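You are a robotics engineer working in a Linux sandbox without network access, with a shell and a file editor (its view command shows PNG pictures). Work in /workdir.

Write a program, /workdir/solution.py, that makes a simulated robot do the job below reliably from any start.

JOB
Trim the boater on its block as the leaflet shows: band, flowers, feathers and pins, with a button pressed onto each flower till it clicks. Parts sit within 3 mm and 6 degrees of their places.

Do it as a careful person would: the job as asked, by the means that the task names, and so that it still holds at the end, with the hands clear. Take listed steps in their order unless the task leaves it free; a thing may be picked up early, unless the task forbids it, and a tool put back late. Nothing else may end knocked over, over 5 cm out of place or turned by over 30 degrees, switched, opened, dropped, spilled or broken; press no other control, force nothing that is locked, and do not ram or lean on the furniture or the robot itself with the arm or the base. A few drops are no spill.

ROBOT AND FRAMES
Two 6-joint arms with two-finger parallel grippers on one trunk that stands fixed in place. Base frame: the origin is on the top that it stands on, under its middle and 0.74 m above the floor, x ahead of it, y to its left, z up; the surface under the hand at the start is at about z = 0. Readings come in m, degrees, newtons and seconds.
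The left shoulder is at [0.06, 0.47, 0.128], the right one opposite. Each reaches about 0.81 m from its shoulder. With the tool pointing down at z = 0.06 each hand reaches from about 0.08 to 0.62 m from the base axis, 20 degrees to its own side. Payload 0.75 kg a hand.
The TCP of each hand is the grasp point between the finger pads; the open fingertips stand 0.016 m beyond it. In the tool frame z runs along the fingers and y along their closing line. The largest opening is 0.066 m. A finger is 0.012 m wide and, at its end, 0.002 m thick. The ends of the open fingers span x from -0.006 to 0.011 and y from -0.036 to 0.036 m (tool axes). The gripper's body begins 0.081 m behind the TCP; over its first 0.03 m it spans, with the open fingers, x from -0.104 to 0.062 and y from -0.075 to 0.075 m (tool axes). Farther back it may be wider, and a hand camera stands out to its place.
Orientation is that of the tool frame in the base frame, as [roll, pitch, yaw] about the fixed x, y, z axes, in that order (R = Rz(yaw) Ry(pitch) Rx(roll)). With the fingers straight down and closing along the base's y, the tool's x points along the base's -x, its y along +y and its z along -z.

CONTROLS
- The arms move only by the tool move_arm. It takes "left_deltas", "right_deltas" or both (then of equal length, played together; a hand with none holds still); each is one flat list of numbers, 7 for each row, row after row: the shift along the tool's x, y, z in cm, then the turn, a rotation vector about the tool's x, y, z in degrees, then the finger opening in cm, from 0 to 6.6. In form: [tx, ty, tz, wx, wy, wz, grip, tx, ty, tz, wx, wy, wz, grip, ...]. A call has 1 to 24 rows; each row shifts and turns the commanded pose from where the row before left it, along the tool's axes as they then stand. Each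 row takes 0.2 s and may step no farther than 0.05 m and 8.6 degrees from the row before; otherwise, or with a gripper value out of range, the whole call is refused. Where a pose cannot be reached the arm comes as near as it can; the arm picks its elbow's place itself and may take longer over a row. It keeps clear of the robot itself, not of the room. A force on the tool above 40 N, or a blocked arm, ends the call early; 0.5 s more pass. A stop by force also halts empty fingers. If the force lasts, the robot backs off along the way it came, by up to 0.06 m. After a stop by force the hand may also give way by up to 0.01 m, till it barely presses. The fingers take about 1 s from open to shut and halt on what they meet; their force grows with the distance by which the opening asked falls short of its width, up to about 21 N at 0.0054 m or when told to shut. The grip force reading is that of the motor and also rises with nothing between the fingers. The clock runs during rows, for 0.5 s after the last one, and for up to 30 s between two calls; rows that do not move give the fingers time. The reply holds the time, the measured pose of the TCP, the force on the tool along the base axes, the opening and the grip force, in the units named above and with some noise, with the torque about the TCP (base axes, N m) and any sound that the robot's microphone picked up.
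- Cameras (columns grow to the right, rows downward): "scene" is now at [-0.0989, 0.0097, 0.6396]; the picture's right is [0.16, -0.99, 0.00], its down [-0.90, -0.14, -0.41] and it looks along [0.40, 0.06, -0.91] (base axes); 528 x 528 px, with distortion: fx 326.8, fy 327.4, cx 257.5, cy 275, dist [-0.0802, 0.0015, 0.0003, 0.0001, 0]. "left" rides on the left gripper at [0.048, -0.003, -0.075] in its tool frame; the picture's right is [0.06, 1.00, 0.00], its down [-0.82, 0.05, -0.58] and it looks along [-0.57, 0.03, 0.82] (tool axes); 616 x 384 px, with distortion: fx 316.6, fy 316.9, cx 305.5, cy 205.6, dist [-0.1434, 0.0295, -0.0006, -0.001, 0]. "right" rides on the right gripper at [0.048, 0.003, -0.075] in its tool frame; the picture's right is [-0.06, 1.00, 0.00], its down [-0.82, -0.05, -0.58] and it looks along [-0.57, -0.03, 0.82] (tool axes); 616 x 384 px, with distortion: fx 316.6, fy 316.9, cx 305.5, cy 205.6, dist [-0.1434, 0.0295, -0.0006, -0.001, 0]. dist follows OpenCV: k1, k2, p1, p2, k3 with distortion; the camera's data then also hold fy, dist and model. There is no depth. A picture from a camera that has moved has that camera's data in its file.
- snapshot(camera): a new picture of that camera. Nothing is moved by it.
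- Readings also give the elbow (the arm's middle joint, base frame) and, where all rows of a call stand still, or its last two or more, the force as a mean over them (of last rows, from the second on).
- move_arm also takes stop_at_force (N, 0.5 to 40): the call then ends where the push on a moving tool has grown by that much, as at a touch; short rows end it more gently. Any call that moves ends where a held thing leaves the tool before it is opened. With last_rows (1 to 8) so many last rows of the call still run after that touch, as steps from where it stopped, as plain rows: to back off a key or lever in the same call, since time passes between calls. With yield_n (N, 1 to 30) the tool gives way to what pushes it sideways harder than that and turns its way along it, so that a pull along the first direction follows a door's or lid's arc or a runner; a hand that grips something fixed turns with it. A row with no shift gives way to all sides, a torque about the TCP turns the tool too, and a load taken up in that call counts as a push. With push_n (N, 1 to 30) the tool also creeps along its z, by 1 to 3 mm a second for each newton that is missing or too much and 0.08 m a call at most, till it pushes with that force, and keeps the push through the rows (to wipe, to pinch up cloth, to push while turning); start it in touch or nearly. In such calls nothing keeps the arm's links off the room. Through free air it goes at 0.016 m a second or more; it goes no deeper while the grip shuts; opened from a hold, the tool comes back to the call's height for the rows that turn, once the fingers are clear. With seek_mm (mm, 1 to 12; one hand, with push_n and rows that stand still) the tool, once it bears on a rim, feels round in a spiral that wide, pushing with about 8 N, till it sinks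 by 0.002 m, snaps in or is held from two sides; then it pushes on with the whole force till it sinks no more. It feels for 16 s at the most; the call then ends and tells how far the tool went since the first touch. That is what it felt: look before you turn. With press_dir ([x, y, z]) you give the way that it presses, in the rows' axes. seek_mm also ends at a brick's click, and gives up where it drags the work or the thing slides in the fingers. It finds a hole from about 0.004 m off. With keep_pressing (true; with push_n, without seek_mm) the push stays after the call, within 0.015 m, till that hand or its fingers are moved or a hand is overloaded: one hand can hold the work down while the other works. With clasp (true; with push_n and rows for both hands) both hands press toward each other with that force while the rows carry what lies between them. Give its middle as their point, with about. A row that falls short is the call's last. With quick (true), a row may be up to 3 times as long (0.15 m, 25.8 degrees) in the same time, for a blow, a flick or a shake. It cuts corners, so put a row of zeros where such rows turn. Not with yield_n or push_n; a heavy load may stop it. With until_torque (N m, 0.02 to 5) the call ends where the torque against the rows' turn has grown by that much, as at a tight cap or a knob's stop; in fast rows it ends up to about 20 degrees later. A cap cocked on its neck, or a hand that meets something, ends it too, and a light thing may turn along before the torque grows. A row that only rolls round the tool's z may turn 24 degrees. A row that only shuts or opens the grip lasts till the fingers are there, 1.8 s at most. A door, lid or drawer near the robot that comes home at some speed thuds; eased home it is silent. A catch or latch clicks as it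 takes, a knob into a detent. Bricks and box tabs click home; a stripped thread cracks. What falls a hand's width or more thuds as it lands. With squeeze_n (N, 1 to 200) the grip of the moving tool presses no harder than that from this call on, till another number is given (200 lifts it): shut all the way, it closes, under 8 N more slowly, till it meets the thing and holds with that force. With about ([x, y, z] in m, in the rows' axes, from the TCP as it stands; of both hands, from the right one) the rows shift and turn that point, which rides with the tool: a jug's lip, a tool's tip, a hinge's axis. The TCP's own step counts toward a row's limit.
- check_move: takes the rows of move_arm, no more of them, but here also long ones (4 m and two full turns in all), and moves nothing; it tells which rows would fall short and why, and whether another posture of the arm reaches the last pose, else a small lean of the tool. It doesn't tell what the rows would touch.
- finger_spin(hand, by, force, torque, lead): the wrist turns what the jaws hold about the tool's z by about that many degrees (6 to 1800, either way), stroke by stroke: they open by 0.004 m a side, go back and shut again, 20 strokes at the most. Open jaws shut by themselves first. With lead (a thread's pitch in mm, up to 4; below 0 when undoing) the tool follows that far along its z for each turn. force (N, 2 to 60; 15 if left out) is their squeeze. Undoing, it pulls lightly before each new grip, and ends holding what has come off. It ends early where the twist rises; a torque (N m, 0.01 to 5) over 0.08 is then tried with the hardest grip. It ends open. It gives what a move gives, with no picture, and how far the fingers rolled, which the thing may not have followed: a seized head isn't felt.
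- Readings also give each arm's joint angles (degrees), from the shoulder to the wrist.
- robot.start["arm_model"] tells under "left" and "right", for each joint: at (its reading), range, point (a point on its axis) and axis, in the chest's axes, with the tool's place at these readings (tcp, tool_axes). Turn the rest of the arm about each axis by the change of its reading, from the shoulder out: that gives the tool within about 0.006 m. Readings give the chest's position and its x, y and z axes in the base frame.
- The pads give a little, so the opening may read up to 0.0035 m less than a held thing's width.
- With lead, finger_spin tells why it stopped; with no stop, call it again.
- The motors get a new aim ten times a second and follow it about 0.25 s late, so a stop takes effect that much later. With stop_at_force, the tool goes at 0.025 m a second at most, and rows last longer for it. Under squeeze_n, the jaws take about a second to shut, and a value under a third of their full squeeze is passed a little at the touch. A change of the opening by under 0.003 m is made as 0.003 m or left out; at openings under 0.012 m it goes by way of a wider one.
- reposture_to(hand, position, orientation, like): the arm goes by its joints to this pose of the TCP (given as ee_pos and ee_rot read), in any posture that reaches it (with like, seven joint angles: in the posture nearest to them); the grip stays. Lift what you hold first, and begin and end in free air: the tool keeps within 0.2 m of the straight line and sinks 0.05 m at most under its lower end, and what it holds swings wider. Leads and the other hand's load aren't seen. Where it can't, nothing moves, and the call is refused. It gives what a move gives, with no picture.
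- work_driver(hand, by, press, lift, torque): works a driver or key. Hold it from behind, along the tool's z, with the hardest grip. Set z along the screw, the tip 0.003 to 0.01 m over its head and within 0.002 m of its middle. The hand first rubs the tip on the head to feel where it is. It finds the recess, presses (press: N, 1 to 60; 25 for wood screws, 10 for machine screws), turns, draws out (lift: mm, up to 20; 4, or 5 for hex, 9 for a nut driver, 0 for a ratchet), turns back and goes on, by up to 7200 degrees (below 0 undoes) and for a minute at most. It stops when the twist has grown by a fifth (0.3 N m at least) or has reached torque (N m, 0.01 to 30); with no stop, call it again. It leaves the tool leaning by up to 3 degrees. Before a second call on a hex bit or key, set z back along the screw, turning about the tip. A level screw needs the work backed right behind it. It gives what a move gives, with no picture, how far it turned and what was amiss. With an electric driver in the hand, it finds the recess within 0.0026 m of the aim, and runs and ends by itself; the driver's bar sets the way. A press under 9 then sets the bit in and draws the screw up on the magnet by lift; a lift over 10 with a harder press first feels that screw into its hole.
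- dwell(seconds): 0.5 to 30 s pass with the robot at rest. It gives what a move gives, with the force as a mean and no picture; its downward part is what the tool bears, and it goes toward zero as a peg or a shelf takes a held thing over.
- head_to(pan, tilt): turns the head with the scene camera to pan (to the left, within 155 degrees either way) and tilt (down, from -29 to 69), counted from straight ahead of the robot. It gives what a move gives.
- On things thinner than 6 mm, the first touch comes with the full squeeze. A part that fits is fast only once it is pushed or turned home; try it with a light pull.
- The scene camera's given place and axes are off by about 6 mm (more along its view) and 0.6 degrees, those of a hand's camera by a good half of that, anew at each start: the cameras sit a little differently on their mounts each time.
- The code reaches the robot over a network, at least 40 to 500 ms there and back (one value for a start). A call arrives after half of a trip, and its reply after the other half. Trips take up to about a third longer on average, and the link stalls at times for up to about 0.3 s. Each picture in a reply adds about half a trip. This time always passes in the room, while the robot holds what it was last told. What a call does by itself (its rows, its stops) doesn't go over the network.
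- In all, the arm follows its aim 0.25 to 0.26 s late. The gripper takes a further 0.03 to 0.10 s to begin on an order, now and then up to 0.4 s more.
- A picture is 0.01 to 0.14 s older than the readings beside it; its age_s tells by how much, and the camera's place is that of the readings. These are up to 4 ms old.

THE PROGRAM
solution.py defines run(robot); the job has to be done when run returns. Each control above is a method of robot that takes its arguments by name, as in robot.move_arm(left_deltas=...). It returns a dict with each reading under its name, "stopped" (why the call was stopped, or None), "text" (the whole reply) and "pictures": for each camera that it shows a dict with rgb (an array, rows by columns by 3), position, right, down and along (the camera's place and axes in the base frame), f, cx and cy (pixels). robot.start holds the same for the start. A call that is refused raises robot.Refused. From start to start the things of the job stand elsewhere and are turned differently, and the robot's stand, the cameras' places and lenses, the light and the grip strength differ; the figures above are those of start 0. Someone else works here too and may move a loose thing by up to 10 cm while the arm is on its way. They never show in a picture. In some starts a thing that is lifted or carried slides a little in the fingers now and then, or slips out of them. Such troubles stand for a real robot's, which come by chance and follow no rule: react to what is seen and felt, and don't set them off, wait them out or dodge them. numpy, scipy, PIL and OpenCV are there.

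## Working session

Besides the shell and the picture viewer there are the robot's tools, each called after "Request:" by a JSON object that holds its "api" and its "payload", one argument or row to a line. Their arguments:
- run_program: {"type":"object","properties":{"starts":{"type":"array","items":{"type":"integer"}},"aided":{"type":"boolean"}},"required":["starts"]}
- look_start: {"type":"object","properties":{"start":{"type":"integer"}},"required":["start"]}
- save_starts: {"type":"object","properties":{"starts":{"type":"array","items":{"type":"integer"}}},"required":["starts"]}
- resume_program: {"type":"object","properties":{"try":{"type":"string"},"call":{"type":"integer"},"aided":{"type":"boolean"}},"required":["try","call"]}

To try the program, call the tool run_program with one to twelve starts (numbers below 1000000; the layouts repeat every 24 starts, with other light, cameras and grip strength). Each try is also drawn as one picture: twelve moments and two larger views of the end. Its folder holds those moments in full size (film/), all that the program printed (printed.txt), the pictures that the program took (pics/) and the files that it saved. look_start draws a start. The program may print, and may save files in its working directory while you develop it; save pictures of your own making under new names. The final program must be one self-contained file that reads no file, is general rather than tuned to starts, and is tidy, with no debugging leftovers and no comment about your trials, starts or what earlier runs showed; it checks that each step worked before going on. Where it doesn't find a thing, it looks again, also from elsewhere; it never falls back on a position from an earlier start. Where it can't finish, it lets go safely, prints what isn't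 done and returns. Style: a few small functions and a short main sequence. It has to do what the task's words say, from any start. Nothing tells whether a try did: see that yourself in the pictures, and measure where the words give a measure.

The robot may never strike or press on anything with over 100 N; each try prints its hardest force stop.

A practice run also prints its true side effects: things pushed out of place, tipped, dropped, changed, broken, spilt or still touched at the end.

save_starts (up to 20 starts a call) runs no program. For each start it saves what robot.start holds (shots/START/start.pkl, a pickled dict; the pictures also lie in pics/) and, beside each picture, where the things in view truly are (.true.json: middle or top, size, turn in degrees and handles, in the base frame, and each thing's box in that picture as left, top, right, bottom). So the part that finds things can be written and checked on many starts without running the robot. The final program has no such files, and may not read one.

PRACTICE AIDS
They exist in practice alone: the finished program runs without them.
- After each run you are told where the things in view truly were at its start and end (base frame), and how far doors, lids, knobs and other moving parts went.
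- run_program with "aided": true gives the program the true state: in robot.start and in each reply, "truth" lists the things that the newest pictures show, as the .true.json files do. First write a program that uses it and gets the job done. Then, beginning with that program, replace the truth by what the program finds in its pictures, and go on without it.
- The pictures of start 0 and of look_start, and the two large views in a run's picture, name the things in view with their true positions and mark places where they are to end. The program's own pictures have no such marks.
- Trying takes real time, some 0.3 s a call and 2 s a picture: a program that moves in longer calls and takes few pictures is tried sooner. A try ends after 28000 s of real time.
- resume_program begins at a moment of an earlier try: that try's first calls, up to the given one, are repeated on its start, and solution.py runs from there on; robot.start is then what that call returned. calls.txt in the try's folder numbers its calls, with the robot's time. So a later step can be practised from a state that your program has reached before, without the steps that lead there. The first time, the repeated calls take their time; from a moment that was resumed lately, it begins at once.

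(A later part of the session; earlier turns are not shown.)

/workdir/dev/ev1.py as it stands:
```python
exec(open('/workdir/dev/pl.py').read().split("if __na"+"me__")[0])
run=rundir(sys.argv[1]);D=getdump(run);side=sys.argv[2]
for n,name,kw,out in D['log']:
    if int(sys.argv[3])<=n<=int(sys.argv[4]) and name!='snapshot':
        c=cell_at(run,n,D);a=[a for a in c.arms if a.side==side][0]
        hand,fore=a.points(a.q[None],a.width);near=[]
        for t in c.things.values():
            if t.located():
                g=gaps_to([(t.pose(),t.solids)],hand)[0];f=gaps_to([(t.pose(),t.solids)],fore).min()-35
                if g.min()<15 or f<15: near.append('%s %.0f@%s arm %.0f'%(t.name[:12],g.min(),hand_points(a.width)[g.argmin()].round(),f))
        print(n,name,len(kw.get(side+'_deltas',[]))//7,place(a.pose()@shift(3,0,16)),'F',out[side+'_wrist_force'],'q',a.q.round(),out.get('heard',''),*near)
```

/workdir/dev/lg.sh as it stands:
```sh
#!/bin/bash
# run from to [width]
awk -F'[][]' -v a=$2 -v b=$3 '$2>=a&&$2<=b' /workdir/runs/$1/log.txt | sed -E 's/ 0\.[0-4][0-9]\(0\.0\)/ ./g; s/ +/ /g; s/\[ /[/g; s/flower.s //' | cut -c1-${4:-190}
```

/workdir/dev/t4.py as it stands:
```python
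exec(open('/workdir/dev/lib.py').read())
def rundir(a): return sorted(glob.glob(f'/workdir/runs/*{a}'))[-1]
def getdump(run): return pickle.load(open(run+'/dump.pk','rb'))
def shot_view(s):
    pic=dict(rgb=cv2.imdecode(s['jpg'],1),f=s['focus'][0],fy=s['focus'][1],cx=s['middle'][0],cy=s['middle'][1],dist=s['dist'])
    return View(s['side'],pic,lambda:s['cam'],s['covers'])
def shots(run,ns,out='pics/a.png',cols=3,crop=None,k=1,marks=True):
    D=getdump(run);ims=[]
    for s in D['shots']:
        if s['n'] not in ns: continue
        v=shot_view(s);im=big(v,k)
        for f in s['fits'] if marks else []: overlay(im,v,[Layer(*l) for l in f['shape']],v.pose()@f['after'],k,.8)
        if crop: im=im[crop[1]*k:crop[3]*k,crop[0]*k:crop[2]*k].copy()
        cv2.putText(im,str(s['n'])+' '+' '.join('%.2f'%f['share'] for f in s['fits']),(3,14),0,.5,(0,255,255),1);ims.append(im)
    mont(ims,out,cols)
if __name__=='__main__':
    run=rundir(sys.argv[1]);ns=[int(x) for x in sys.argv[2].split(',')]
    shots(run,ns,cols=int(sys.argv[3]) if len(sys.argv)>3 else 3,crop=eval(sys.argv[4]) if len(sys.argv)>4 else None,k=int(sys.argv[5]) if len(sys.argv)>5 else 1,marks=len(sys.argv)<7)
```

```bash
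cd /workdir && bash dev/lg.sh 065_start553 244 335 230; python3 dev/ev1.py 065_start553 right 262 300 | cut -c1-220
```

```text
[246] rest 1.00(1.0) 0.90(0.3) 0.95(0.6) 0.91(0.5) 0.91(1.1) 0.92(0.7) red flower [231.9 50.5 24.9] yaw 30.2 tilt 0.4 off [-0.3 -0.2 0.6 -0.6 -0.2 0.8]
[246] inspected red flower True
[246] GRIP red button right 0 4.5
[250] first r 1.00(1.3) 1.00(0.7) . . . 0.91(0.9) 0.93(1.6) . red button [300.7 -217.1 -0. ] yaw -0.1 tilt 0.0
[250] GRIP red button right 0 4.2
[252] glance r 1.00(0.2) . . . . 0.90(0.1) 0.95(0.4) red button [300.8 -217.2 -0. ] yaw -0.1 tilt 0.0
[257] descend left -0.4 [-0.2 0.2 0.4 0.1 0. 0. ] [0.2, 1.1, 3.1]
[258] closed 16.2 [-0.2 0. 0.9 0.1 0.1 0. ]
[261] hold r 1.00(0.3) 0.97(0.1) . . . 0.89(0.3) 0.96(0.5) red button [299. -217.6 71.2] yaw 60.1 tilt 0.9 | in hand [-0.2 0. 0.9 0.1 0.1 0. ] w16.2
[265] hold r 0.97(1.6) 0.94(0.7) 0.85(0.1) 0.83(0.4) . 0.82(0.9) 1.00(1.5) red button [233.8 49.1 70. ] yaw 134.6 tilt 1.5 | in hand [-0.2 0.1 0.9 0.1 0.1 0. ] w16.2
[268] descend left -0.2 [0.3 -0. 0.2 0.7 0. 0.2] [5.1, 15.6, 0.8]
[269] hold r 0.96(0.3) 0.85(0.2) 0.83(0.0) 0.91(0.3) . 0.75(0.1) 1.00(0.2) red button [233.7 51.4 55.4] yaw 134.2 tilt 0.6 | in hand [-0.4 0. 0.8 0.1 0.1 0. ] w16.2
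[272] descend left 1.3 [-0. -0.3 -1.3 0.9 -0.2 0.1] [0.8, 4.0, 3.5]
[273] hold r 0.98(0.2) 0.82(0.1) 0.77(0.1) 0.75(0.1) . 0.78(0.0) 1.00(0.6) red button [233.4 51.8 49.6] yaw 134.2 tilt 0.8 | in hand [-0.4 0.2 0.8 0.1 0.1 0. ] w16.2
[276] descend left -0.5 [0.1 0.8 0.5 0.6 -0.2 0.1] [-2.3, -7.5, 1.5]
[277] hold r 0.93(0.5) 0.83(0.3) 0.76(0.1) . . 0.90(0.2) 0.75(5.2) red button [232.5 51.9 38.6] yaw 134.2 tilt 0.6 | in hand [0.4 -0.1 1.3 0.1 0. 0. ] w16.2
[278] !! move_arm heard: snap
[282] rest . . . 0.94(3.8) . 0.57(4.4) 0.88(4.7) red button [232. 54.1 37.5] yaw 30.3 tilt 0.5 off [3.3 2.2 0.8 0. 0. -0. ]
[282] let go hat band
[287] rest 0.82(4.6) . 0.85(0.8) 0.92(0.6) 0.74(1.3) 0.87(2.5) yellow flower [197.8 -2.4 28.1] yaw 26.2 tilt 0.6 off [0.5 1.1 1.6 -0.5 -0.7 -3.7]
[287] inspected yellow flower True
[287] GRIP yellow button right 0 5.8
[289] first r 1.00(1.0) 0.89(1.9) . . . 0.78(0.8) 0.87(1.2) 1.00(1.4) yellow button [206.8 -229.8 0. ] yaw -0.1 tilt 0.0
[289] GRIP yellow button right 0 5.5
[291] glance r 1.00(0.7) 0.87(0.3) . . . 1.00(0.2) 0.90(0.8) yellow button [206.7 -229.6 -0.1] yaw 0.1 tilt 0.0
[295] descend left 0.2 [0.3 -0.3 -0.2 -0.5 -0.3 -0.3] [1.1, 2.0, 3.7]
[296] closed 16.0 [0.2 -0. 0.4 -0.3 0.3 -0.3]
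[299] hold r 1.00(0.5) 0.93(1.2) . . . 0.73(0.2) 1.00(1.0) yellow button [207.3 -229.5 71.4] yaw -30.0 tilt 0.2 | in hand [0.3 -0.1 0.5 -0.3 0.3 -0.3] w16.0
[303] hold r 0.94(2.1) 0.89(0.7) . 0.93(0.4) 0.87(0.3) 0.85(0.3) 0.96(0.6) yellow button [198. -5.8 78.2] yaw 0.3 tilt 1.0 | in hand [0.3 -0.1 0.5 -0.3 0.3 -0.3] w16.0
[306] descend left 1.8 [-0.4 0.2 -1.8 -0.1 -0.3 0. ] [1.8, 1.6, 3.6]
[307] hold r 0.98(0.5) 0.85(0.4) . 0.92(0.1) 0.88(0.2) 0.88(0.3) 1.00(0.4) yellow button [198.4 -3.4 61. ] yaw 0.3 tilt 1.5 | in hand [0.1 -0.1 0.4 -0.3 0.3 -0.3] w16.0
[310] descend left -0.2 [0.3 -0. 0.2 0.2 -0.1 0.1] [0.4, 4.8, 2.2]
[311] hold r 1.00(0.2) 0.89(0.3) . 0.93(0.1) 0.83(0.1) 0.81(0.0) 1.00(0.5) yellow button [197.9 -3.6 52.4] yaw 0.2 tilt 1.6 | in hand [0.2 -0.3 0.4 -0.3 0.3 -0.3] w16.0
[314] descend left -0.3 [0.3 -0.3 0.3 0.2 0.1 0. ] [-0.9, 0.5, 4.1]
[315] hold r 1.00(0.6) 0.88(1.8) . 0.86(0.5) 0.75(0.1) 1.00(0.6) 0.93(0.2) yellow button [197.9 -4. 42.7] yaw 0.2 tilt 1.7 | in hand [0.3 -0.4 0.5 -0.3 0.3 -0.3] w16.0
[320] rest 0.99(0.8) 0.88(0.5) . 0.95(0.5) 0.91(0.1) 1.00(0.9) 0.97(1.0) yellow button [198.4 -3.7 41.2] yaw 30.6 tilt 1.9 off [0.7 0.2 0.5 -0. -0. 0. ]
[320] let go hat band
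[323] glance r 0.96(0.7) 0.90(0.1) . 0.93(0.1) 0.89(0.1) 0.89(0.1) 0.97(0.5) yellow button [198.4 -3.6 41.7] yaw 30.6 tilt 1.9
[327] descend left -1.0 [-0.3 -0.2 0.9 0.2 -0. 0.2] [-1.0, 0.8, 2.1]
[328] !! move_arm heard: snap
[329] pressed
[331] rest 0.90(1.1) 0.95(0.2) 0.80(0.7) . 0.85(0.6) 0.94(0.9) pink flower [197.3 -71.6 26.1] yaw 30.4 tilt 2.3 off [0.1 0.8 0.1 -0.7 -1.7 -0.2]
[331] inspected pink flower True
[331] GRIP pink button right 0 2.7
[333] first r 1.00(0.3) 0.87(0.5) . . . . 0.97(0.3) pink button [46.5 -168.3 0. ] yaw -0.0 tilt 0.0
[333] GRIP pink button right 0 2.6
[335] glance r . . . . . . 0.88(0.6) pink button [46.5 -168.1 0. ] yaw -0.0 tilt 0.0
262 move_arm 7 [ 300.  -218.4  133.5] F [0.3, 1.1, -4.4] q [ 48.  -0. 105.  -0.  73. -15.] 
263 move_arm 16 [234.9  50.1 129.8] F [-2.7, -11.4, -4.2] q [ 73.  48.  31.  -1. 101. -64.] 
264 move_arm 7 [234.3  49.3  71.9] F [7.0, 19.2, 1.3] q [ 73.  46.  44.  -1.  89. -64.] 
266 move_arm 3 [233.   50.8  64.2] F [6.2, 19.2, 0.8] q [ 73.  45.  49.  -0.  85. -64.]  red flower's -0@[2. 8. 8.] arm 25
267 move_arm 4 [232.9  52.   60.5] F [4.6, 16.4, 0.7] q [ 73.  45.  49.  -0.  84. -64.]  red flower's -1@[2. 8. 0.] arm 25
268 move_arm 4 [234.1  51.6  57.2] F [5.1, 15.6, 0.8] q [ 73.  45.  50.  -0.  83. -64.]  hat 14@[ 8.  8. 16.] arm 25 red flower's -1@[2. 8. 0.] arm 25
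270 move_arm 4 [234.2  51.8  56.7] F [3.3, 10.9, 1.6] q [ 73.  45.  50.  -0.  83. -64.]  hat 13@[-2.  8. 16.] arm 25 red flower's -1@[2. 8. 8.] arm 25
271 move_arm 4 [233.8  51.9  54.5] F [-0.4, -1.6, 0.2] q [ 73.  45.  50.  -0.  83. -64.]  hat 12@[-2.  8. 16.] arm 25 red flower's -1@[2. 8. 8.] arm 25
272 move_arm 4 [233.9  52.2  51.5] F [0.8, 4.0, 3.5] q [ 73.  45.  51.  -0.  82. -64.]  hat 10@[-2.  8. 16.] arm 25 red flower's -1@[2. 8. 8.] arm 25
274 move_arm 4 [233.9  52.2  45.3] F [-2.1, -5.7, 1.4] q [ 73.  45.  51.  -0.  81. -64.]  hat 6@[-2.  8. 16.] arm 25 red flower 9@[ 8. 10. 16.] arm 25 red flower's -1@[2. 8. 8.] arm 25
275 move_arm 4 [233.7  52.1  42.4] F [1.0, 4.8, 2.7] q [ 73.  45.  52.  -0.  80. -64.]  hat 6@[-2.  8. 16.] arm 25 red flower 6@[ 8. 10. 16.] arm 25 red flower's -1@[2. 8. 0.] arm 25
276 move_arm 3 [233.5  51.6  39.7] F [-2.3, -7.5, 1.5] q [ 73.  45.  52.  -0.  80. -64.]  hat 6@[2. 8. 8.] arm 25 red flower 4@[ 8. 10. 16.] arm 25 red flower's -1@[ 2. -8.  0.] arm 25
278 move_arm 5 [234.8  52.   43.5] F [-0.2, -1.7, 4.6] q [ 73.  45.  52.  -0.  81. -64.] snap hat 5@[-2.  8. 16.] arm 25 red flower 7@[ 8. 10. 16.] arm 25 red flower's -1@[-2.  8. 16.] arm 25
279 move_arm 5 [234.5  51.7  40. ] F [-0.3, -0.1, 3.2] q [ 73.  46.  52.  -0.  80. -64.]  hat 11@[ 2. 14.  8.] arm 25 band 13@[ 11. -23.   0.] arm 25 red flower 4@[ 8. 16. 16.] arm 25 red flower's 4@[ 2. 14.  8.] arm 25
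280 move_arm 3 [234.6  51.8  48.6] F [0.1, -1.3, -4.5] q [ 73.  46.  50.  -0.  82. -64.]  hat 11@[-2. 14. 16.] arm 25 red flower 13@[ 8. 16. 16.] arm 25 red flower's 5@[-2. 14. 16.] arm 25
281 move_arm 6 [234.3  51.7  93.5] F [-0.3, 1.3, -3.9] q [ 73.  45.  42.  -0.  91. -64.] 
283 move_arm 6 [230.5  38.5 112.2] F [6.7, 18.8, 2.1] q [ 73.  42.  45.  -0.  92. -64.] 
284 move_arm 15 [173.9  11.3 113.7] F [3.3, 16.0, 0.7] q [80. 35. 58. -5. 91.  9.] 
285 move_arm 16 [153.9 -16.7 115.3] F [0.5, 7.6, -1.3] q [ 86.  23.  79. -16.  78.  86.] 
286 move_arm 6 [154.8  -5.7 102.8] F [-0.8, -10.3, -0.9] q [ 86.  25.  77. -16.  77.  87.] 
288 move_arm 13 [ 209.5 -231.6   74.4] F [3.1, 6.3, 0.3] q [ 60.  -8. 126.  -1.  60.  87.] 
290 move_arm 6 [ 208.3 -231.5   25.6] F [0.4, 1.5, 4.3] q [ 60.  -2. 130.  -0.  50.  87.]  yellow flowe 15@[ 8. 14. 16.] arm 25
292 move_arm 4 [ 208.  -228.9   17.6] F [1.6, 1.2, 3.2] q [ 60.  -0. 130.  -0.  49.  87.]  yellow flowe 9@[  8. -14.  16.] arm 25
293 move_arm 3 [ 206.6 -229.5    9.3] F [1.6, 1.2, 3.1] q [ 60.   0. 132.  -0.  46.  87.]  yellow flowe 6@[ -2. -14.  16.] arm 25
294 move_arm 4 [ 206.7 -229.2    5.5] F [1.0, 1.7, 2.7] q [ 60.   1. 132.  -0.  45.  88.]  yellow flowe 6@[ -2. -14.  16.] arm 25
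295 move_arm 4 [ 207.1 -229.4    2.1] F [1.1, 2.0, 3.7] q [ 60.   1. 132.  -1.  44.  87.]  yellow flowe 5@[  2. -14.   8.] arm 25
296 move_arm 5 [ 206.9 -229.9    1.4] F [-1.0, -0.1, 4.4] q [ 60.   2. 132.  -1.  44.  87.]  yellow flowe -1@[2. 8. 8.] arm 25
297 move_arm 3 [ 207.9 -229.5   12.2] F [-0.6, -0.8, -6.5] q [ 60.   0. 131.  -1.  47.  87.]  yellow flowe 1@[ 8. -8. 16.] arm 25
298 move_arm 7 [ 207.5 -229.8   73.2] F [1.5, -0.1, -5.7] q [ 60.  -8. 126.  -1.  60.  87.] 
300 move_arm 7 [ 207.2 -230.8  135.1] F [-0.3, 1.2, -5.5] q [ 60. -13. 118.  -1.  72.  87.] 
```

```bash
cd /workdir && python3 dev/t4.py 065_start553 265,269,273,277,282,290 3 None 1 x
```

```text
(no output)
```

View /workdir/pics/a.png

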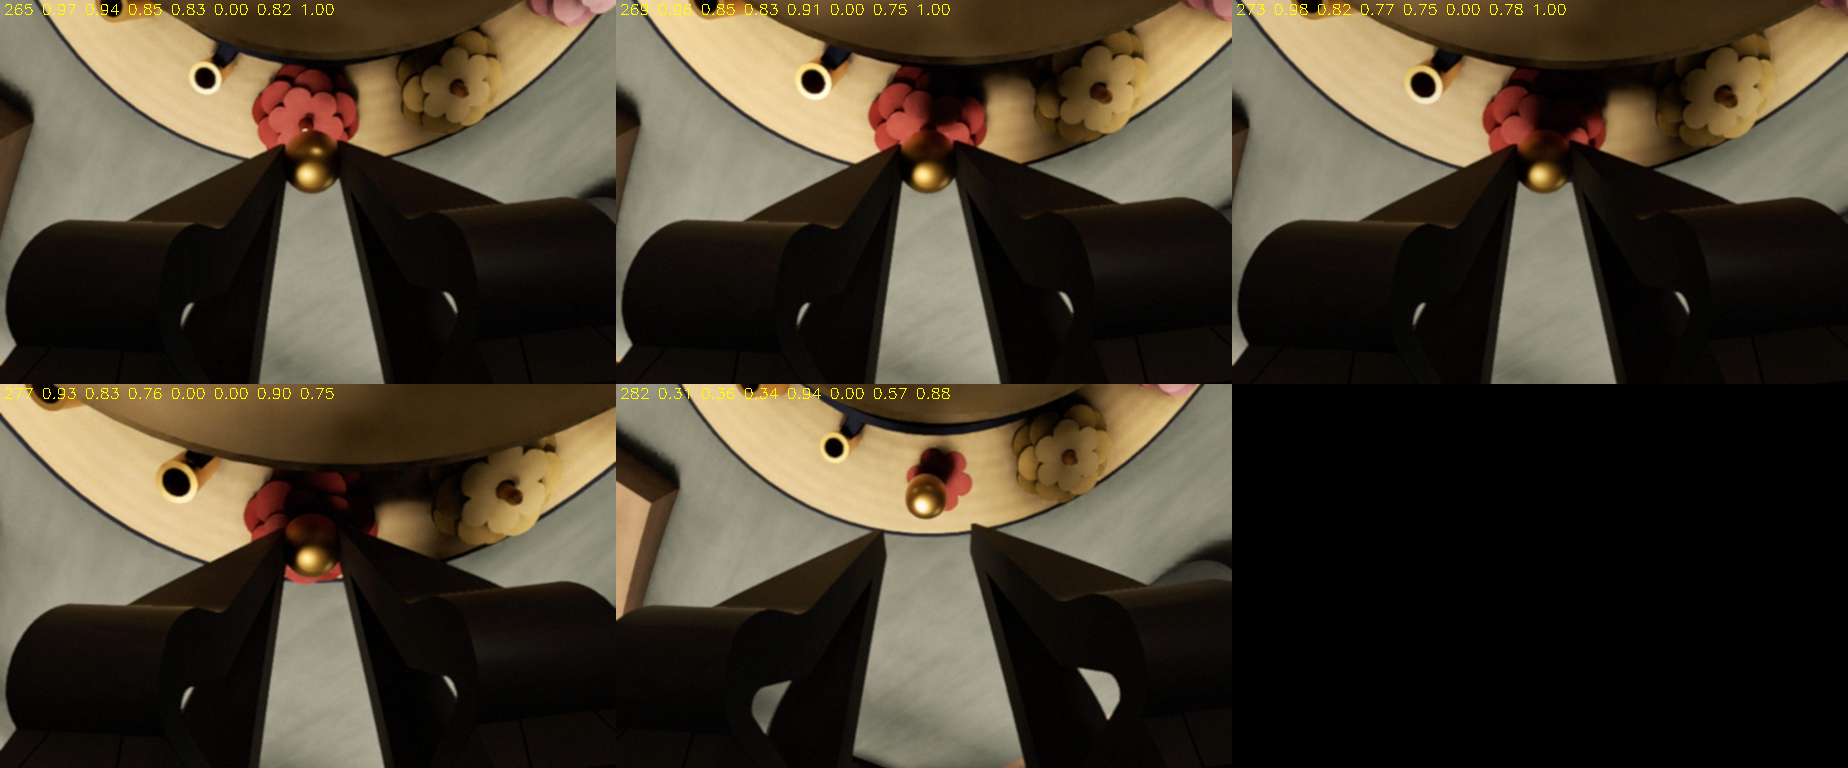

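```bash
cd /workdir && bash dev/lg.sh 065_start550 255 400 200 | cut -c1-200 | head -90
```

```text
[257] descend left 12.2 [0.1 -3.8 -12.2 2. -0.2 -0.3] [-0.8, 0.9, 8.5]
[258] hold r . . . . . . 0.85(2.4) red button [238.5 69.9 51.7] yaw 150.7 tilt 2.2 | in hand [0.4 0.1 1.2 -0.1 0.5 0. ] w16.1
[260] hold r . . . . . . 0.85(1.8) red button [239.3 70.7 61.6] yaw 150.8 tilt 2.4 | in hand [0.3 0.1 1.3 -0.1 0.5 0. ] w16.1
[262] descend left -3.5 [0.5 0.4 3.5 -0.1 0.3 -0.2] [1.9, 6.1, 5.5]
[263] hold r . . . . . . 0.69(0.0) 0.70(0.0) 0.69(2.6) red button [238.1 64.4 52.7] yaw 150.6 tilt 0.1 | in hand [0.3 0.1 1.3 -0.1 0.5 0. ] w16.1
[268] survey hath(301,-20) holh(384,269) eas0(454,-690) eas1(629,271) eas2(461,-180) yelb(223,-157) pinb(57,-137) blub(120,-193)
[268] PRINT the hat was not where it was believed; trying again
[274] hold r 0.54(0.0) . . . . . 0.92(4.0) red button [241.6 65.9 72.6] yaw 120.5 tilt 0.3 | in hand [-1.3 0.3 0.3 -0.1 0.5 0. ] w16.1
[277] descend left 0.4 [-0. 0.7 -0.4 -0.1 -0.2 -0.2] [1.8, 6.8, -0.5]
[278] hold r 0.53(0.0) . . . . . 0.92(3.0) red button [240.1 66.2 57.2] yaw 120.7 tilt 0.7 | in hand [-1.6 0. 0.1 -0.1 0.5 0. ] w16.1
[281] descend left 0.3 [0.3 -0.3 -0.3 0.2 -0.3 0. ] [1.9, 3.8, 1.6]
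[282] hold r . . . . . . 0.96(3.2) red button [240.7 66.8 50.4] yaw 120.5 tilt 0.9 | in hand [-1.3 -0. 0.3 -0.1 0.5 0. ] w16.1
[284] descend left 10.8 [0. 0.1 -10.8 0.2 -0.3 0. ] [-2.9, -7.3, -0.2]
[285] hold r . . . . . . 1.00(3.1) red button [240.4 66.3 50.4] yaw 120.5 tilt 0.9 | in hand [-1.4 0.1 0.2 -0.1 0.5 0. ] w16.1
[287] hold r 0.53(0.0) . . . . 0.73(4.1) 0.92(3.0) red button [240.6 67.3 63.1] yaw 120.4 tilt 1.0 | in hand [-1.5 0.1 0.1 -0.1 0.5 0. ] w16.1
[289] descend left -0.2 [0.2 0.8 0.2 -0.1 0.4 -0. ] [4.3, 11.5, 1.9]
[290] hold r 0.88(3.8) . 0.78(2.1) . . 0.90(0.3) 0.96(3.3) red button [240.9 65.1 56.6] yaw 120.0 tilt 0.7 | in hand [-1.4 0.2 0.1 -0.1 0.5 0. ] w16.1
[293] descend left -0.5 [-0.1 0.4 0.5 0.8 0.2 -0. ] [4.5, 14.4, 6.6]
[294] hold r 0.97(0.6) . 0.89(0.4) . . 0.94(0.3) 0.93(3.6) red button [239.8 67.2 51.9] yaw 120.5 tilt 1.3 | in hand [-1.5 0. 0.1 -0.1 0.5 0. ] w16.1
[296] descend left 9.3 [-1.1 0.6 -9.2 1. 0.1 -0.3] [-2.2, -6.4, 3.0]
[297] hold r 1.00(0.7) . 0.88(0.5) . . 0.86(0.6) 0.96(3.5) red button [239.2 67.7 51.2] yaw 120.6 tilt 1.5 | in hand [-1.5 0. 0.1 -0.1 0.5 0. ] w16.1
[299] hold r 0.97(0.4) . 0.91(0.7) . . 0.94(0.4) 1.00(3.7) red button [238.8 68.3 68.6] yaw 120.6 tilt 1.3 | in hand [-1. 0.1 0.3 -0.1 0.5 0. ] w16.1
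[302] descend left 1.9 [-1. -0.1 -1.9 1. -0.1 0.1] [1.6, 4.1, 4.1]
[303] hold r 0.96(0.3) . 0.89(0.3) . . 0.91(0.2) 1.00(3.3) red button [239. 69.8 61.2] yaw 120.3 tilt 1.8 | in hand [-1.3 0.1 0.2 -0.1 0.5 0. ] w16.1
[311] descend left -0.5 [-0.8 -0.2 0.5 1.1 -0.1 -0.1] [1.2, 4.1, 3.4]
[312] hold r 0.96(0.3) . 0.90(0.4) . . 0.91(0.2) 0.88(2.9) red button [238.8 69.8 52.1] yaw 120.4 tilt 1.9 | in hand [-1.4 0.2 0.1 -0.1 0.5 0. ] w16.1
[314] descend left 9.2 [-0.8 1.3 -9.1 1. 0.1 -0. ] [-2.8, -9.7, 2.6]
[315] hold r 0.97(0.5) . 0.91(0.5) . . 0.90(0.3) 0.89(2.5) red button [238.1 68.8 52. ] yaw 120.4 tilt 1.7 | in hand [-1.6 0.1 0. -0.1 0.5 0. ] w16.1
[317] hold r 0.98(0.6) . 0.93(0.2) . . 0.90(0.3) 1.00(3.4) red button [237.9 69.4 70.8] yaw 120.3 tilt 1.4 | in hand [-1. 0.2 0.3 -0.1 0.5 0. ] w16.1
[320] descend left -1.5 [0.2 0.4 1.6 0.5 1. 0.2] [2.1, 5.3, 2.6]
[321] hold r 0.98(0.3) . 0.94(0.2) . . 0.88(0.1) 0.88(2.5) red button [238.2 66.6 58.3] yaw 120.4 tilt 0.8 | in hand [-1.5 0.1 0.1 -0.1 0.5 0. ] w16.1
[322] descend left 0.3 [-0. 0.3 -0.3 0.7 1. 0.2] [0.8, 4.3, 3.1]
[323] hold r 0.96(0.1) . 0.95(0.1) . . 0.89(0.0) 0.93(4.1) red button [238.2 67.6 54.1] yaw 120.3 tilt 0.9 | in hand [-1.1 0.1 0.3 -0.1 0.5 0. ] w16.1
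[325] descend left 9.2 [-1. 0. -9.1 0.6 1. -0.6] [-0.4, -2.1, 6.5]
[326] hold r 0.96(0.9) . 0.91(1.2) . . 0.89(0.7) 0.88(2.6) red button [238.5 67.6 52.3] yaw 121.2 tilt 1.0 | in hand [-1.5 0.2 0.1 -0.1 0.5 0. ] w16.1
[328] hold r 0.98(0.3) . 0.93(0.4) . . 0.88(0.3) 1.00(3.1) red button [238.2 67.7 66.7] yaw 121.4 tilt 0.8 | in hand [-1.3 0.2 0.2 -0.1 0.5 0. ] w16.1
[330] descend left 1.1 [-0.4 0.2 -1. 1.1 1.3 -0.2] [0.3, 1.7, 2.2]
[331] hold r 0.98(0.3) . 0.89(0.2) . . 0.89(0.1) 0.96(2.7) red button [240.8 68.6 61.6] yaw 120.4 tilt 0.8 | in hand [-1.5 0.1 0.1 -0.1 0.5 0. ] w16.1
[332] descend left 1.9 [-0.4 0.3 -1.7 1. 1.3 0.1] [2.8, 7.1, 2.8]
[333] hold r 0.97(0.3) . 0.91(0.2) . . 0.91(0.0) 0.96(3.5) red button [240.7 68.7 55.7] yaw 120.1 tilt 0.8 | in hand [-1.2 0.1 0.2 -0.1 0.5 0. ] w16.1
[336] descend left 8.3 [-1.5 -0.4 -8.2 1. 1.1 -0. ] [-0.1, 0.4, 5.5]
[337] hold r 0.98(0.3) . 0.91(0.5) . . 0.90(0.3) 0.88(2.8) red button [240.6 69.9 52.1] yaw 120.2 tilt 1.1 | in hand [-1.2 0.2 0.2 -0.1 0.5 0. ] w16.1
[339] hold r 0.97(0.3) . 0.93(0.2) . . 0.86(0.2) 1.00(2.7) red button [241. 69.6 67.2] yaw 120.1 tilt 0.7 | in hand [-1. 0.1 0.3 -0.1 0.5 0. ] w16.1
[341] descend left 1.2 [-0.9 0.1 -1.1 0.4 1.5 -0.2] [1.1, 3.6, 3.0]
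[342] hold r 0.97(0.2) . 0.91(0.1) . . 0.89(0.0) 0.96(2.8) red button [239.5 67.9 62. ] yaw 120.6 tilt 0.7 | in hand [-1.2 0.2 0.2 -0.1 0.5 0. ] w16.1
[345] descend left 1.6 [-0.5 0.5 -1.4 0.4 1.5 -0. ] [-5.5, -13.8, -2.3]
[346] hold r 0.97(0.2) . 0.93(0.0) . . 0.92(0.1) 0.88(2.8) red button [239.4 67.8 55.7] yaw 120.5 tilt 0.7 | in hand [-1.1 0.1 0.3 -0.1 0.5 0. ] w16.1
[351] descend left 6.5 [-2.3 0.5 -6.3 1.3 1.6 -0.5] [-3.3, -13.7, 2.9]
[352] hold r 0.95(2.7) . 0.81(3.2) . . 0.74(1.9) 0.92(2.0) red button [238.5 69.8 50.6] yaw 120.9 tilt 0.9 | in hand [-0.5 0.1 0.6 -0.1 0.5 0. ] w16.1
[354] hold r 0.98(2.2) . 0.90(1.2) . . 0.84(0.9) 1.00(2.5) red button [239.3 70.8 67. ] yaw 120.6 tilt 0.8 | in hand [-0.3 0. 0.7 -0.1 0.5 0. ] w16.1
[354] PRINT the red button does not go home; trying again
[356] relay [125. -10.5 0. ]
[358] hold r 1.00(0.9) . 0.79(1.3) . . 0.87(0.2) 1.00(4.0) red button [126.5 -10.9 32.1] yaw 59.7 tilt 0.6 | in hand [-0.5 -0.1 0.6 -0.1 0.5 0. ] w16.1
[362] descend left -0.0 [-0.3 -0.3 -0. 0.1 -0.2 0.2] [0.3, 2.0, 4.2]
[363] hold r 1.00(0.3) . 0.78(0.5) . . . 1.00(3.4) red button [125.7 -10.4 10.7] yaw 59.8 tilt 0.2 | in hand [-0.8 -0.3 0.4 -0.1 0.5 0. ] w16.1
[368] descend left -0.5 [-0.1 0.3 0.5 0. -0.4 0.1] [-0.4, -2.0, 1.0]
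[369] hold r 1.00(0.1) . . 0.79(0.3) . . 1.00(3.5) red button [124.6 -10.3 3.1] yaw 59.9 tilt 0.4 | in hand [-1.1 0. 0.3 -0.1 0.5 0. ] w16.1
[372] descend left 1.4 [-1. 0.6 -1.4 0. -0.6 -0.1] [-0.2, -2.7, 4.8]
[373] hold r 1.00(0.1) . . 0.76(0.2) . . 1.00(3.3) red button [125.3 -8.9 3.1] yaw 60.1 tilt 0.6 | in hand [-0.8 0. 0.4 -0.1 0.5 0. ] w16.1
[378] rest 1.00(1.1) . 0.82(0.5) . 0.97(0.3) 0.88(0.7) 0.91(1.8) red button [124.3 -11.1 -0.3] yaw 60.0 tilt 0.0 off 
[378] let go hat band
[378] GRIP red button right 0 3.4
[380] first r 1.00(0.1) . 0.82(0.2) . 0.90(0.1) 0.90(0.0) 1.00(0.3) red button [124.2 -10.9 -0.4] yaw 60.0 tilt 0.0
[380] GRIP red button right 0 3.9
[382] first r 1.00(0.4) 0.81(1.0) 0.92(0.3) . . 0.89(0.6) 0.97(0.7) red button [124.7 -11.1 -0.4] yaw 60.0 tilt 0.0
[382] GRIP red button right 0 3.5
[384] first r 1.00(0.6) . 0.81(0.4) . 0.89(0.2) 0.86(0.2) 0.97(0.7) red button [124. -10.8 -0.4] yaw 60.0 tilt 0.0
[386] glance r 1.00(0.2) . 0.83(0.1) . . . 0.95(0.4) red button [124.1 -10.9 -0.4] yaw 60.0 tilt 0.0
[390] descend left -0.7 [0.1 -0.3 0.7 -0.1 -0.1 0. ] [-0.4, -0.1, 2.4]
[391] closed 16.1 [0. -0.1 1. -0.7 0.1 0.1]
[394] hold r 1.00(0.1) . 0.84(0.5) . 0.94(0.0) 0.89(0.2) 1.00(0.9) red button [121.2 -10.1 63.8] yaw 60.0 tilt 0.7 | in hand [-0.2 -0.1 0.9 -0.7 0.1 0.1] w16.1
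[396] hold r 0.97(2.0) . 0.97(0.5) . . 0.93(0.9) 1.00(0.8) red button [239. 68.2 83.4] yaw 104.6 tilt 2.3 | in hand [-0.2 -0.1 0.9 -0.7 0.1 0.1] w16.1
[399] descend left 1.2 [-0.4 -0.9 -1.2 -0.1 0. -0.1] [5.1, 12.7, 2.5]
[400] hold r 0.96(0.6) . 0.92(0.2) . . 0.90(0.0) 0.96(1.0) red button [240.3 68.6 63.6] yaw 104.8 tilt 2.6 | in hand [-0.2 -0.1 0.9 -0.7 0.1 0.1] w16.1
```

```bash
cd /workdir && cat src/d_arm.py; for r in runs/06[0-5]_start* runs/05[0-9]_start*; do [ -f $r/log.txt ] && awk -v r=$r '/heard: .*snap/{s=$0; getline n; if (n !~ /pressed/) print r, s, "|", substr(n,1,60)}' $r/log.txt; done
```

```text
# ---------------------------------------------------------------- things and arms

class Trouble(Exception):
    """A step did not work out; it may be tried again."""


FAR = 60.0


def gaps_to(bodies, points):
    """Distance, up to FAR, from points to the nearest of these pairs of pose and solids."""
    flat = points.reshape(-1, 3)
    gaps, squares = np.full(len(flat), FAR), (flat * flat).sum(1)
    for T, pieces in bodies:
        for solid in pieces:
            middle = apply(T, [solid.middle])[0]
            near = np.flatnonzero(squares - flat @ (2 * middle) < (solid.radius + FAR) ** 2 - middle @ middle)
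            if len(near):
                gaps[near] = np.minimum(gaps[near], solid.distance(apply(inv(T), flat[near])))
    return gaps.reshape(points.shape[:-1])


def hides(bodies, view, points):
    """Which of these points of the camera's frame lie behind the bodies."""
    rays = -points / norm(points, axis=1, keepdims=True)
    along = points[:, None] + np.r_[2:30:2, 30:160:6][:, None] * rays[:, None]
    return (gaps_to(bodies, apply(view.pose(), along)) < -0.7).any(1)


def hand_bodies(T, width):
    return [(T, HAND_SOLIDS)] + [(T @ F, FINGER_SOLIDS) for F in finger_frames(width)]


def hand_points(width):
    return np.vstack(HOUSING + both_fingers(FINGER, width))


class Thing:
    """Something with a believed pose: on the table, or riding on a carrier (an arm or a thing)."""

    def __init__(self, cell, name, shape, pieces):
        self.cell, self.belief, self.name, self.shape, self.solids = cell, cell.belief, name, shape, pieces
        self.cloud = np.vstack([s.points[::1 + len(s.points) // 40] for s in pieces])
        self.carrier = self.pivot = self.offset = None
        cell.things[name] = self

    def put(self, T, sigma, carrier=None, pivot=None):
        """Believe it at T in the carrier's frame, give or take sigma about a pivot."""
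        self.carrier, self.pivot = carrier, T if pivot is None else pivot
        self.offset = inv(self.pivot) @ T
        self.belief.fade(self.name, sigma)

    def forget(self):
        self.carrier = self.pivot = None

    def located(self):
        return self.pivot is not None and (not isinstance(self.carrier, Thing) or self.carrier.located())

    def local(self):
        return self.pivot @ from_step(self.belief[self.name]) @ self.offset

    def pose(self):
        return self.carrier.pose() @ self.local() if self.carrier else self.local()

    def look(self, eye):
        """Its shape as it shows from that point of its own frame."""
        return self.shape


FRICTION = np.array([0.08, 0.65, 0.38, 0.1, 0.1, 0.1])      # how far each joint trails its command
STIFFNESS = np.array([43, 280, 230, 10, 37, 10]) * 17.45    # N mm per degree
PLAY = (0.5,) * 3 + (0.1,) * 3                              # what the model of an arm's errors leaves over


class Arm:
    """Moves the true tool pose: it undoes the believed errors of the readings and joint friction."""

    def __init__(self, cell, side):
        self.cell, self.belief, self.side = cell, cell.belief, side
        self.belief.fade(side, (2,) * 6 + (6,) * 3 + (3.5,) * 3 + (0.4,) * 3)
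        self.belief.fade(side + ' play', PLAY)
        self.q = None
        self.read()
        self.command, self.opening = links(side, self.q)[1], 66.0
        self.drag, self.sag = np.zeros(6), np.zeros(6)

    def read(self):
        reply = self.cell.reply
        T = shift(*np.multiply(reply[self.side + '_ee_pos'], 1000))
        T[:3, :3] = Rotation.from_euler('xyz', reply[self.side + '_ee_rot'], degrees=True).as_matrix()
        q = joints(self.side, T)
        if self.q is not None:
            self.belief.fade(self.side + ' play', PLAY, np.exp(-norm(q - self.q) / 40))
        self.q, self.width = q, 1000 * reply[self.side + '_gripper_width']

    def pose(self, q=None):
        error = self.belief[self.side]
        tool = links(self.side, (self.q if q is None else q) + error[:6])[1]
        return shift(*error[6:9]) @ tool @ from_step(self.belief[self.side + ' play'])

    def aim(self, T):
        """The joint readings at which the tool truly has the pose T."""
        error = self.belief[self.side]
        return joints(self.side, shift(*-error[6:9]) @ T @ from_step(-self.belief[self.side + ' play'])) - error[:6]

    def mount(self):
        s = SIDE[self.side]
        return (shift(48, -3 * s, -74.7) @ turn('z', 90 - 3.45 * s) @ turn('x', -35.1)
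                @ from_step(self.belief[self.side][9:]))

    def other(self):
        return next(arm for arm in self.cell.arms if arm is not self)

    def load(self):
        return next((t for t in self.cell.things.values() if t.carrier is self), None)

    def bodies(self):
        elbow = links(self.side, self.q)[0]
        return hand_bodies(self.pose(), self.width) + [(elbow, FOREARM_SOLIDS),
                                                       (elbow @ turn('y', 90 - self.q[2]), UPPER_ARM_SOLIDS)]

    def snapshot(self):
        picture = self.cell.robot.snapshot(camera=self.side)['pictures'][self.side]
        fingers = both_fingers(FINGER_TIP, self.width) + both_fingers(FINGER_ROOT, self.width)
        return View(self, picture, lambda: self.pose() @ self.mount(), [apply(inv(self.mount()), p) for p in fingers])

    def send(self, poses, **options):
        """Command these poses, in rows that the robot accepts; return why it stopped, if it did."""
        rows = []
        for T in poses:
            whole = to_step(inv(self.command) @ T)
            for left in range(int(max(norm(whole[:3]) / 48, norm(whole[3:]) / 8.3)) + 1, 0, -1):
                step = to_step(inv(self.command) @ T) / left
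                self.command = self.command @ from_step(step)
                rows.append([*step[:3] / 10, *step[3:], self.opening / 10])
        for first in range(0, len(rows), 24):
            deltas = [float(v) for row in rows[first:first + 24] for v in row]
            self.cell.note(self.cell.robot.move_arm(**{self.side + '_deltas': deltas}, **options))
            if self.cell.reply['stopped']:
                self.command, self.drag, self.sag = links(self.side, self.q)[1], np.zeros(6), np.zeros(6)
                return self.cell.reply['stopped']
            if any('out of reach' in key for key in self.cell.reply):
                self.rejoin()
                return 'a pose was out of reach'

    def rejoin(self):
        """A row that falls short leaves the commanded pose unknown, so set it anew where the arm is."""
        self.command, self.drag, self.sag = shift(0, 0, 4) @ links(self.side, self.q)[1], np.zeros(6), np.zeros(6)
        angles = Rotation.from_matrix(self.command[:3, :3]).as_euler('xyz', degrees=True)
        self.cell.note(self.cell.robot.reposture_to(
            hand=self.side, position=(place(self.command) / 1000).tolist(), orientation=angles.tolist(),
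            like=list(self.cell.reply[self.side + '_joint angles'])))

    def follow(self, path, push=None, rest=2):
        """Take the joints along a path. In free air, learn from where they come to rest; in touch,
        bear down with `push` newtons, all the way or point by point."""
        poses, before = [], self.q
        tips = place(self.pose(self.q + np.vstack([np.zeros(6), np.eye(6)])) @ PADS)
        strain = np.degrees(tips[0, 2] - tips[1:, 2]) / STIFFNESS
        for q, force in zip(path, np.broadcast_to(push or 0, len(path))):
            self.drag = np.clip(self.drag + (q - before) / 0.2, -1, 1)
            command = q + self.sag + self.drag * FRICTION + force * strain
            poses.append(links(self.side, np.clip(command, *JOINT_STOPS.T))[1])
            before = q
        stop = self.send(poses + poses[-1:] * rest)
        if stop:
            raise Trouble(f'the {self.side} arm was stopped: {stop}')
        if push is None:
            self.sag = np.clip(self.sag + before - self.q, -3, 3)

    def line(self, T, pace=10, **options):
        """Move straight to T, by `pace` millimetres a row."""
        start = self.pose()
        step = to_step(inv(start) @ T)
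        count = int(max(norm(step[:3]) / pace, norm(step[3:]) / 4)) + 1
        self.follow([self.aim(start @ from_step(step * (k + 1) / count)) for k in range(count)], **options)

    def descend(self, T, tip=place(PADS), within=0.6, slack=0.8, stride=8, along=(0, 0, -1), patience=20):
        """Come to T along a downward direction, with the point `tip` of the tool on course. If
        something holds it back by more than `patience`, return the height that is left."""
        goal, along, owed, sag = apply(T, [tip])[0], np.divide(along, -along[2]), 0.0, self.sag
        for _ in range(45):
            at = apply(self.pose(), [tip])[0]
            height = at[2] - goal[2]
            aside = norm((goal - max(height, 0) * along - at)[:2])
            if height < slack and (aside < within or height < -4):
                break
            drop = 0 if height < slack else min(max(height / 2, 3.5), height, stride)
            course = goal - max(height - drop, 0) * along
            askew, slanted = to_step(T @ inv(self.pose()))[3:], T[2, 2] > -0.7
            if aside > 4 or drop > 6 or slanted and norm(askew) > 2.5:
                self.line(shift(*course - goal) @ T, 8)
            else:
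                self.steer(at, course, drop * along, 0 if slanted else askew[2])
            owed = max(0, owed + drop + apply(self.pose(), [tip])[0, 2] - at[2])
            within += 0.1 * (not drop)
            if owed > min(patience, 6 + drop) or (owed > 3 and self.cell.reply[self.side + '_wrist_force'][2] > 15):
                self.sag = sag
                self.line(self.pose(), push=0)
                break
            sag = self.sag if owed < 1 else sag
        return apply(self.pose(), [tip])[0, 2] - goal[2]

    def steer(self, at, course, sink, yaw):
        """Sink a little, and swing the point that is `at` onto its course. The heavy joints stick
        and slip, so they only ever sink, and the swing is left to the wrist."""
        now = self.pose()
        wrist = apply(now, [(0, 0, -HAND)])[0]
        error = course - at - sink - np.cross([0, 0, np.radians(yaw)], at - wrist)
        swing = np.degrees([-error[1], error[0]]) / min((at - wrist)[2], -100)
        self.drag[1:3] *= 1 if sink.any() else 0.7
        self.line(shift(*wrist + sink) @ from_step(0.85 * np.r_[0, 0, 0, swing, yaw]) @ shift(*-wrist) @ now, 3)

    def grip(self, opening, **options):
        self.opening = float(np.clip(opening, 0, 66))
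        self.send([self.command] * 5, **options)

    def points(self, path, width, load=()):
        """For each set of joint angles, points of the hand with its load, and of the forearm's axis."""
        return (apply(self.pose(path), np.vstack([hand_points(width), *load])),
                apply(links(self.side, path)[0], [[x, 0, 0] for x in range(0, 301, 50)]))

    def travel(self, T, gap=20):
        """Go to T through free air, by the joints."""
        held = self.load()
        bodies, load = self.cell.bodies(self, held), [apply(held.local(), held.cloud)] if held else []

        def clearance(path):
            hand, forearm = self.points(path, max(self.width, self.opening), load)
            return np.hstack([gaps_to(bodies, hand), hand[..., 2] - 10, gaps_to(bodies, forearm) - 35]).min(1)

        start, goal = self.q, self.aim(T)
        ends, best, corners = clearance(np.array([start, goal])) - 2, -np.inf, None
        if joint_margin(goal) < -3 or ends[1] < -6:
            raise Trouble(f'the {self.side} arm cannot get there')
        for vias in self.detours(start, goal):
            way = [start, *vias, goal]
            path = np.vstack([self.leg(a, b) for a, b in zip(way, way[1:])])
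            along = np.cumsum(norm(np.diff(place(self.pose(np.vstack([start, path]))), axis=0), axis=1))
            slack = np.clip(np.minimum(along, along[-1] - along) / 70 - 0.5, 0, 1)
            least = np.minimum(np.interp(along, (0, along[-1]), ends) if along[-1] < 70 else
                               np.where(along < along[-1] / 2, *ends), gap)
            spare = (clearance(path) - least - slack * (gap - least)).min()
            if spare > best:
                best, corners = spare, way
            if best > -1:
                break
        if best < -gap / 2:
            raise Trouble(f'the {self.side} arm finds no free way')
        for a, b in zip(corners, corners[1:]):
            path, self.sag = np.vstack([a, self.leg(a, b, 32, 7)]), np.zeros(6)
            self.follow([*path[1:-1], *(b + share * (path[-2] - b) for share in (0.4, 0.12, 0))], rest=3)
        if norm(place(T - self.pose())) > 20:
            raise Trouble(f'the {self.side} arm did not get there')

    def leg(self, a, b, pace=15, swing=5):
        """Joint angles from a to b, so close that the tool steps no farther than pace and swing."""
        poses = links(self.side, np.linspace(a, b, 9))[1]
        steps = np.array([to_step(T) for T in inv(poses[:-1]) @ poses[1:]])
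        count = int(8 * max(norm(steps[:, :3], axis=1).max() / pace, norm(steps[:, 3:], axis=1).max() / swing)) + 1
        return np.linspace(a, b, count + 1)[1:]

    def detours(self, start, goal):
        """Ever wider ways between two postures: straight, over the top, then at random."""
        yield []
        for height in (110, 150, 190, 230):
            yield [self.raised(q, height) for q in (start, goal)]
        for spread in np.linspace(0.2, 1, 150):
            height, back = rng.uniform(100, 260), rng.uniform(0, 0.25) * spread
            middle = start + rng.uniform(0.2, 0.8) * (goal - start) + spread * rng.normal(0, (20, 15, 15, 10, 10, 30))
            yield [self.raised(q, height, back) for q in (start, middle, goal)]

    def raised(self, q, height, back=0.0):
        """A posture with the tool at least that high, drawn in by a share `back` or as the reach demands."""
        T = self.pose(q)
        T[2, 3] = max(T[2, 3], height)
        inward = (place(shoulder(self.side)) - place(T)) * [1, 1, 0]
        options = [self.aim(shift(*share * inward) @ T) for share in back + np.arange(0, 0.4, 0.04)]
        best = next((o for o in options if o[2] > 25), options[-1])
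        best[3:] += 360 * np.round((q - best)[3:] / 360)
        return np.clip(best, *JOINT_RANGE.T)

    def park(self):
        home = hand_pose((200, 490 * SIDE[self.side], 260), 0)
        if norm(place(home - self.pose())) > 30:
            self.travel(home)


class Cell:
    """The robot, its two arms and what is known of the things on the table."""

    def __init__(self, robot):
        self.robot, self.reply, self.belief, self.things = robot, robot.start, Belief(), {}
        self.belief.fade('scene', (5, 5, 8, 0.6, 0.6, 0.6))
        self.arms = [Arm(self, side) for side in SIDE]
        self.room, self.doubts, self.clicks = None, [], 0

    def __getitem__(self, name):
        return self.things[name]

    def note(self, reply):
        self.reply = reply
        heard = str(reply.get('heard'))
        self.clicks += heard.count('snap') + heard.count('click') - heard.count('pop')
        for arm in self.arms:
            arm.read()

    def bodies(self, *skip):
        """Poses and solids of the stand, the things and the arms."""
        return ([(np.eye(4), STAND_SOLIDS)]
                + [(t.pose(), t.solids) for t in self.things.values() if t.located() and t not in skip]
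                + [body for arm in self.arms if arm not in skip for body in arm.bodies()])

    def snapshot(self, pan=0, tilt=60):
        """A picture from the head, with both arms out of the way."""
        for arm in self.arms:
            arm.park()
        if norm(np.subtract(self.reply['head pan, tilt'], (pan, tilt))) > 1:
            self.note(self.robot.head_to(pan=pan, tilt=tilt))
        return self.head_view(self.robot.snapshot(camera='scene')['pictures']['scene'])

    def head_view(self, picture):
        T = shift(*np.multiply(picture['position'], 1000))
        T[:3, :3] = np.transpose([picture['right'], picture['down'], picture['along']])
        return View(None, picture, lambda: T @ from_step(self.belief['scene']))

    def see(self, view, thing, least=0.5):
        """Refine the belief with what a view shows of a thing; return the share that was found."""
        shape = thing.look(place(inv(thing.pose()) @ view.pose()))
        return fit(self.belief, view, shape, thing.pose, least, partial(hides, self.bodies(thing, view.camera), view))

    def match(self, view, thing, guesses, sigma, least=0.5, carrier=None):
        """Put a thing at the guessed pose from which it fits the view best; return the share found."""
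        shares = []
        for T in guesses if len(guesses) > 1 else ():
            thing.put(T, sigma, carrier)
            shares.append(self.see(view, thing, 2))
        thing.put(guesses[np.argmax(shares or [0])], sigma, carrier)
        return self.see(view, thing, least)


runs/064_start546 [887]   !! move_arm heard: snap | [888]    hold r 0.97(1.0) 0.00(0.0) 0.62(2.0) 0.00(0.0) 0.00
runs/065_start553 [278]   !! move_arm heard: snap | [282]    rest 0.31(0.0) 0.36(0.0) 0.34(0.0) 0.94(3.8) 0.00(0
```

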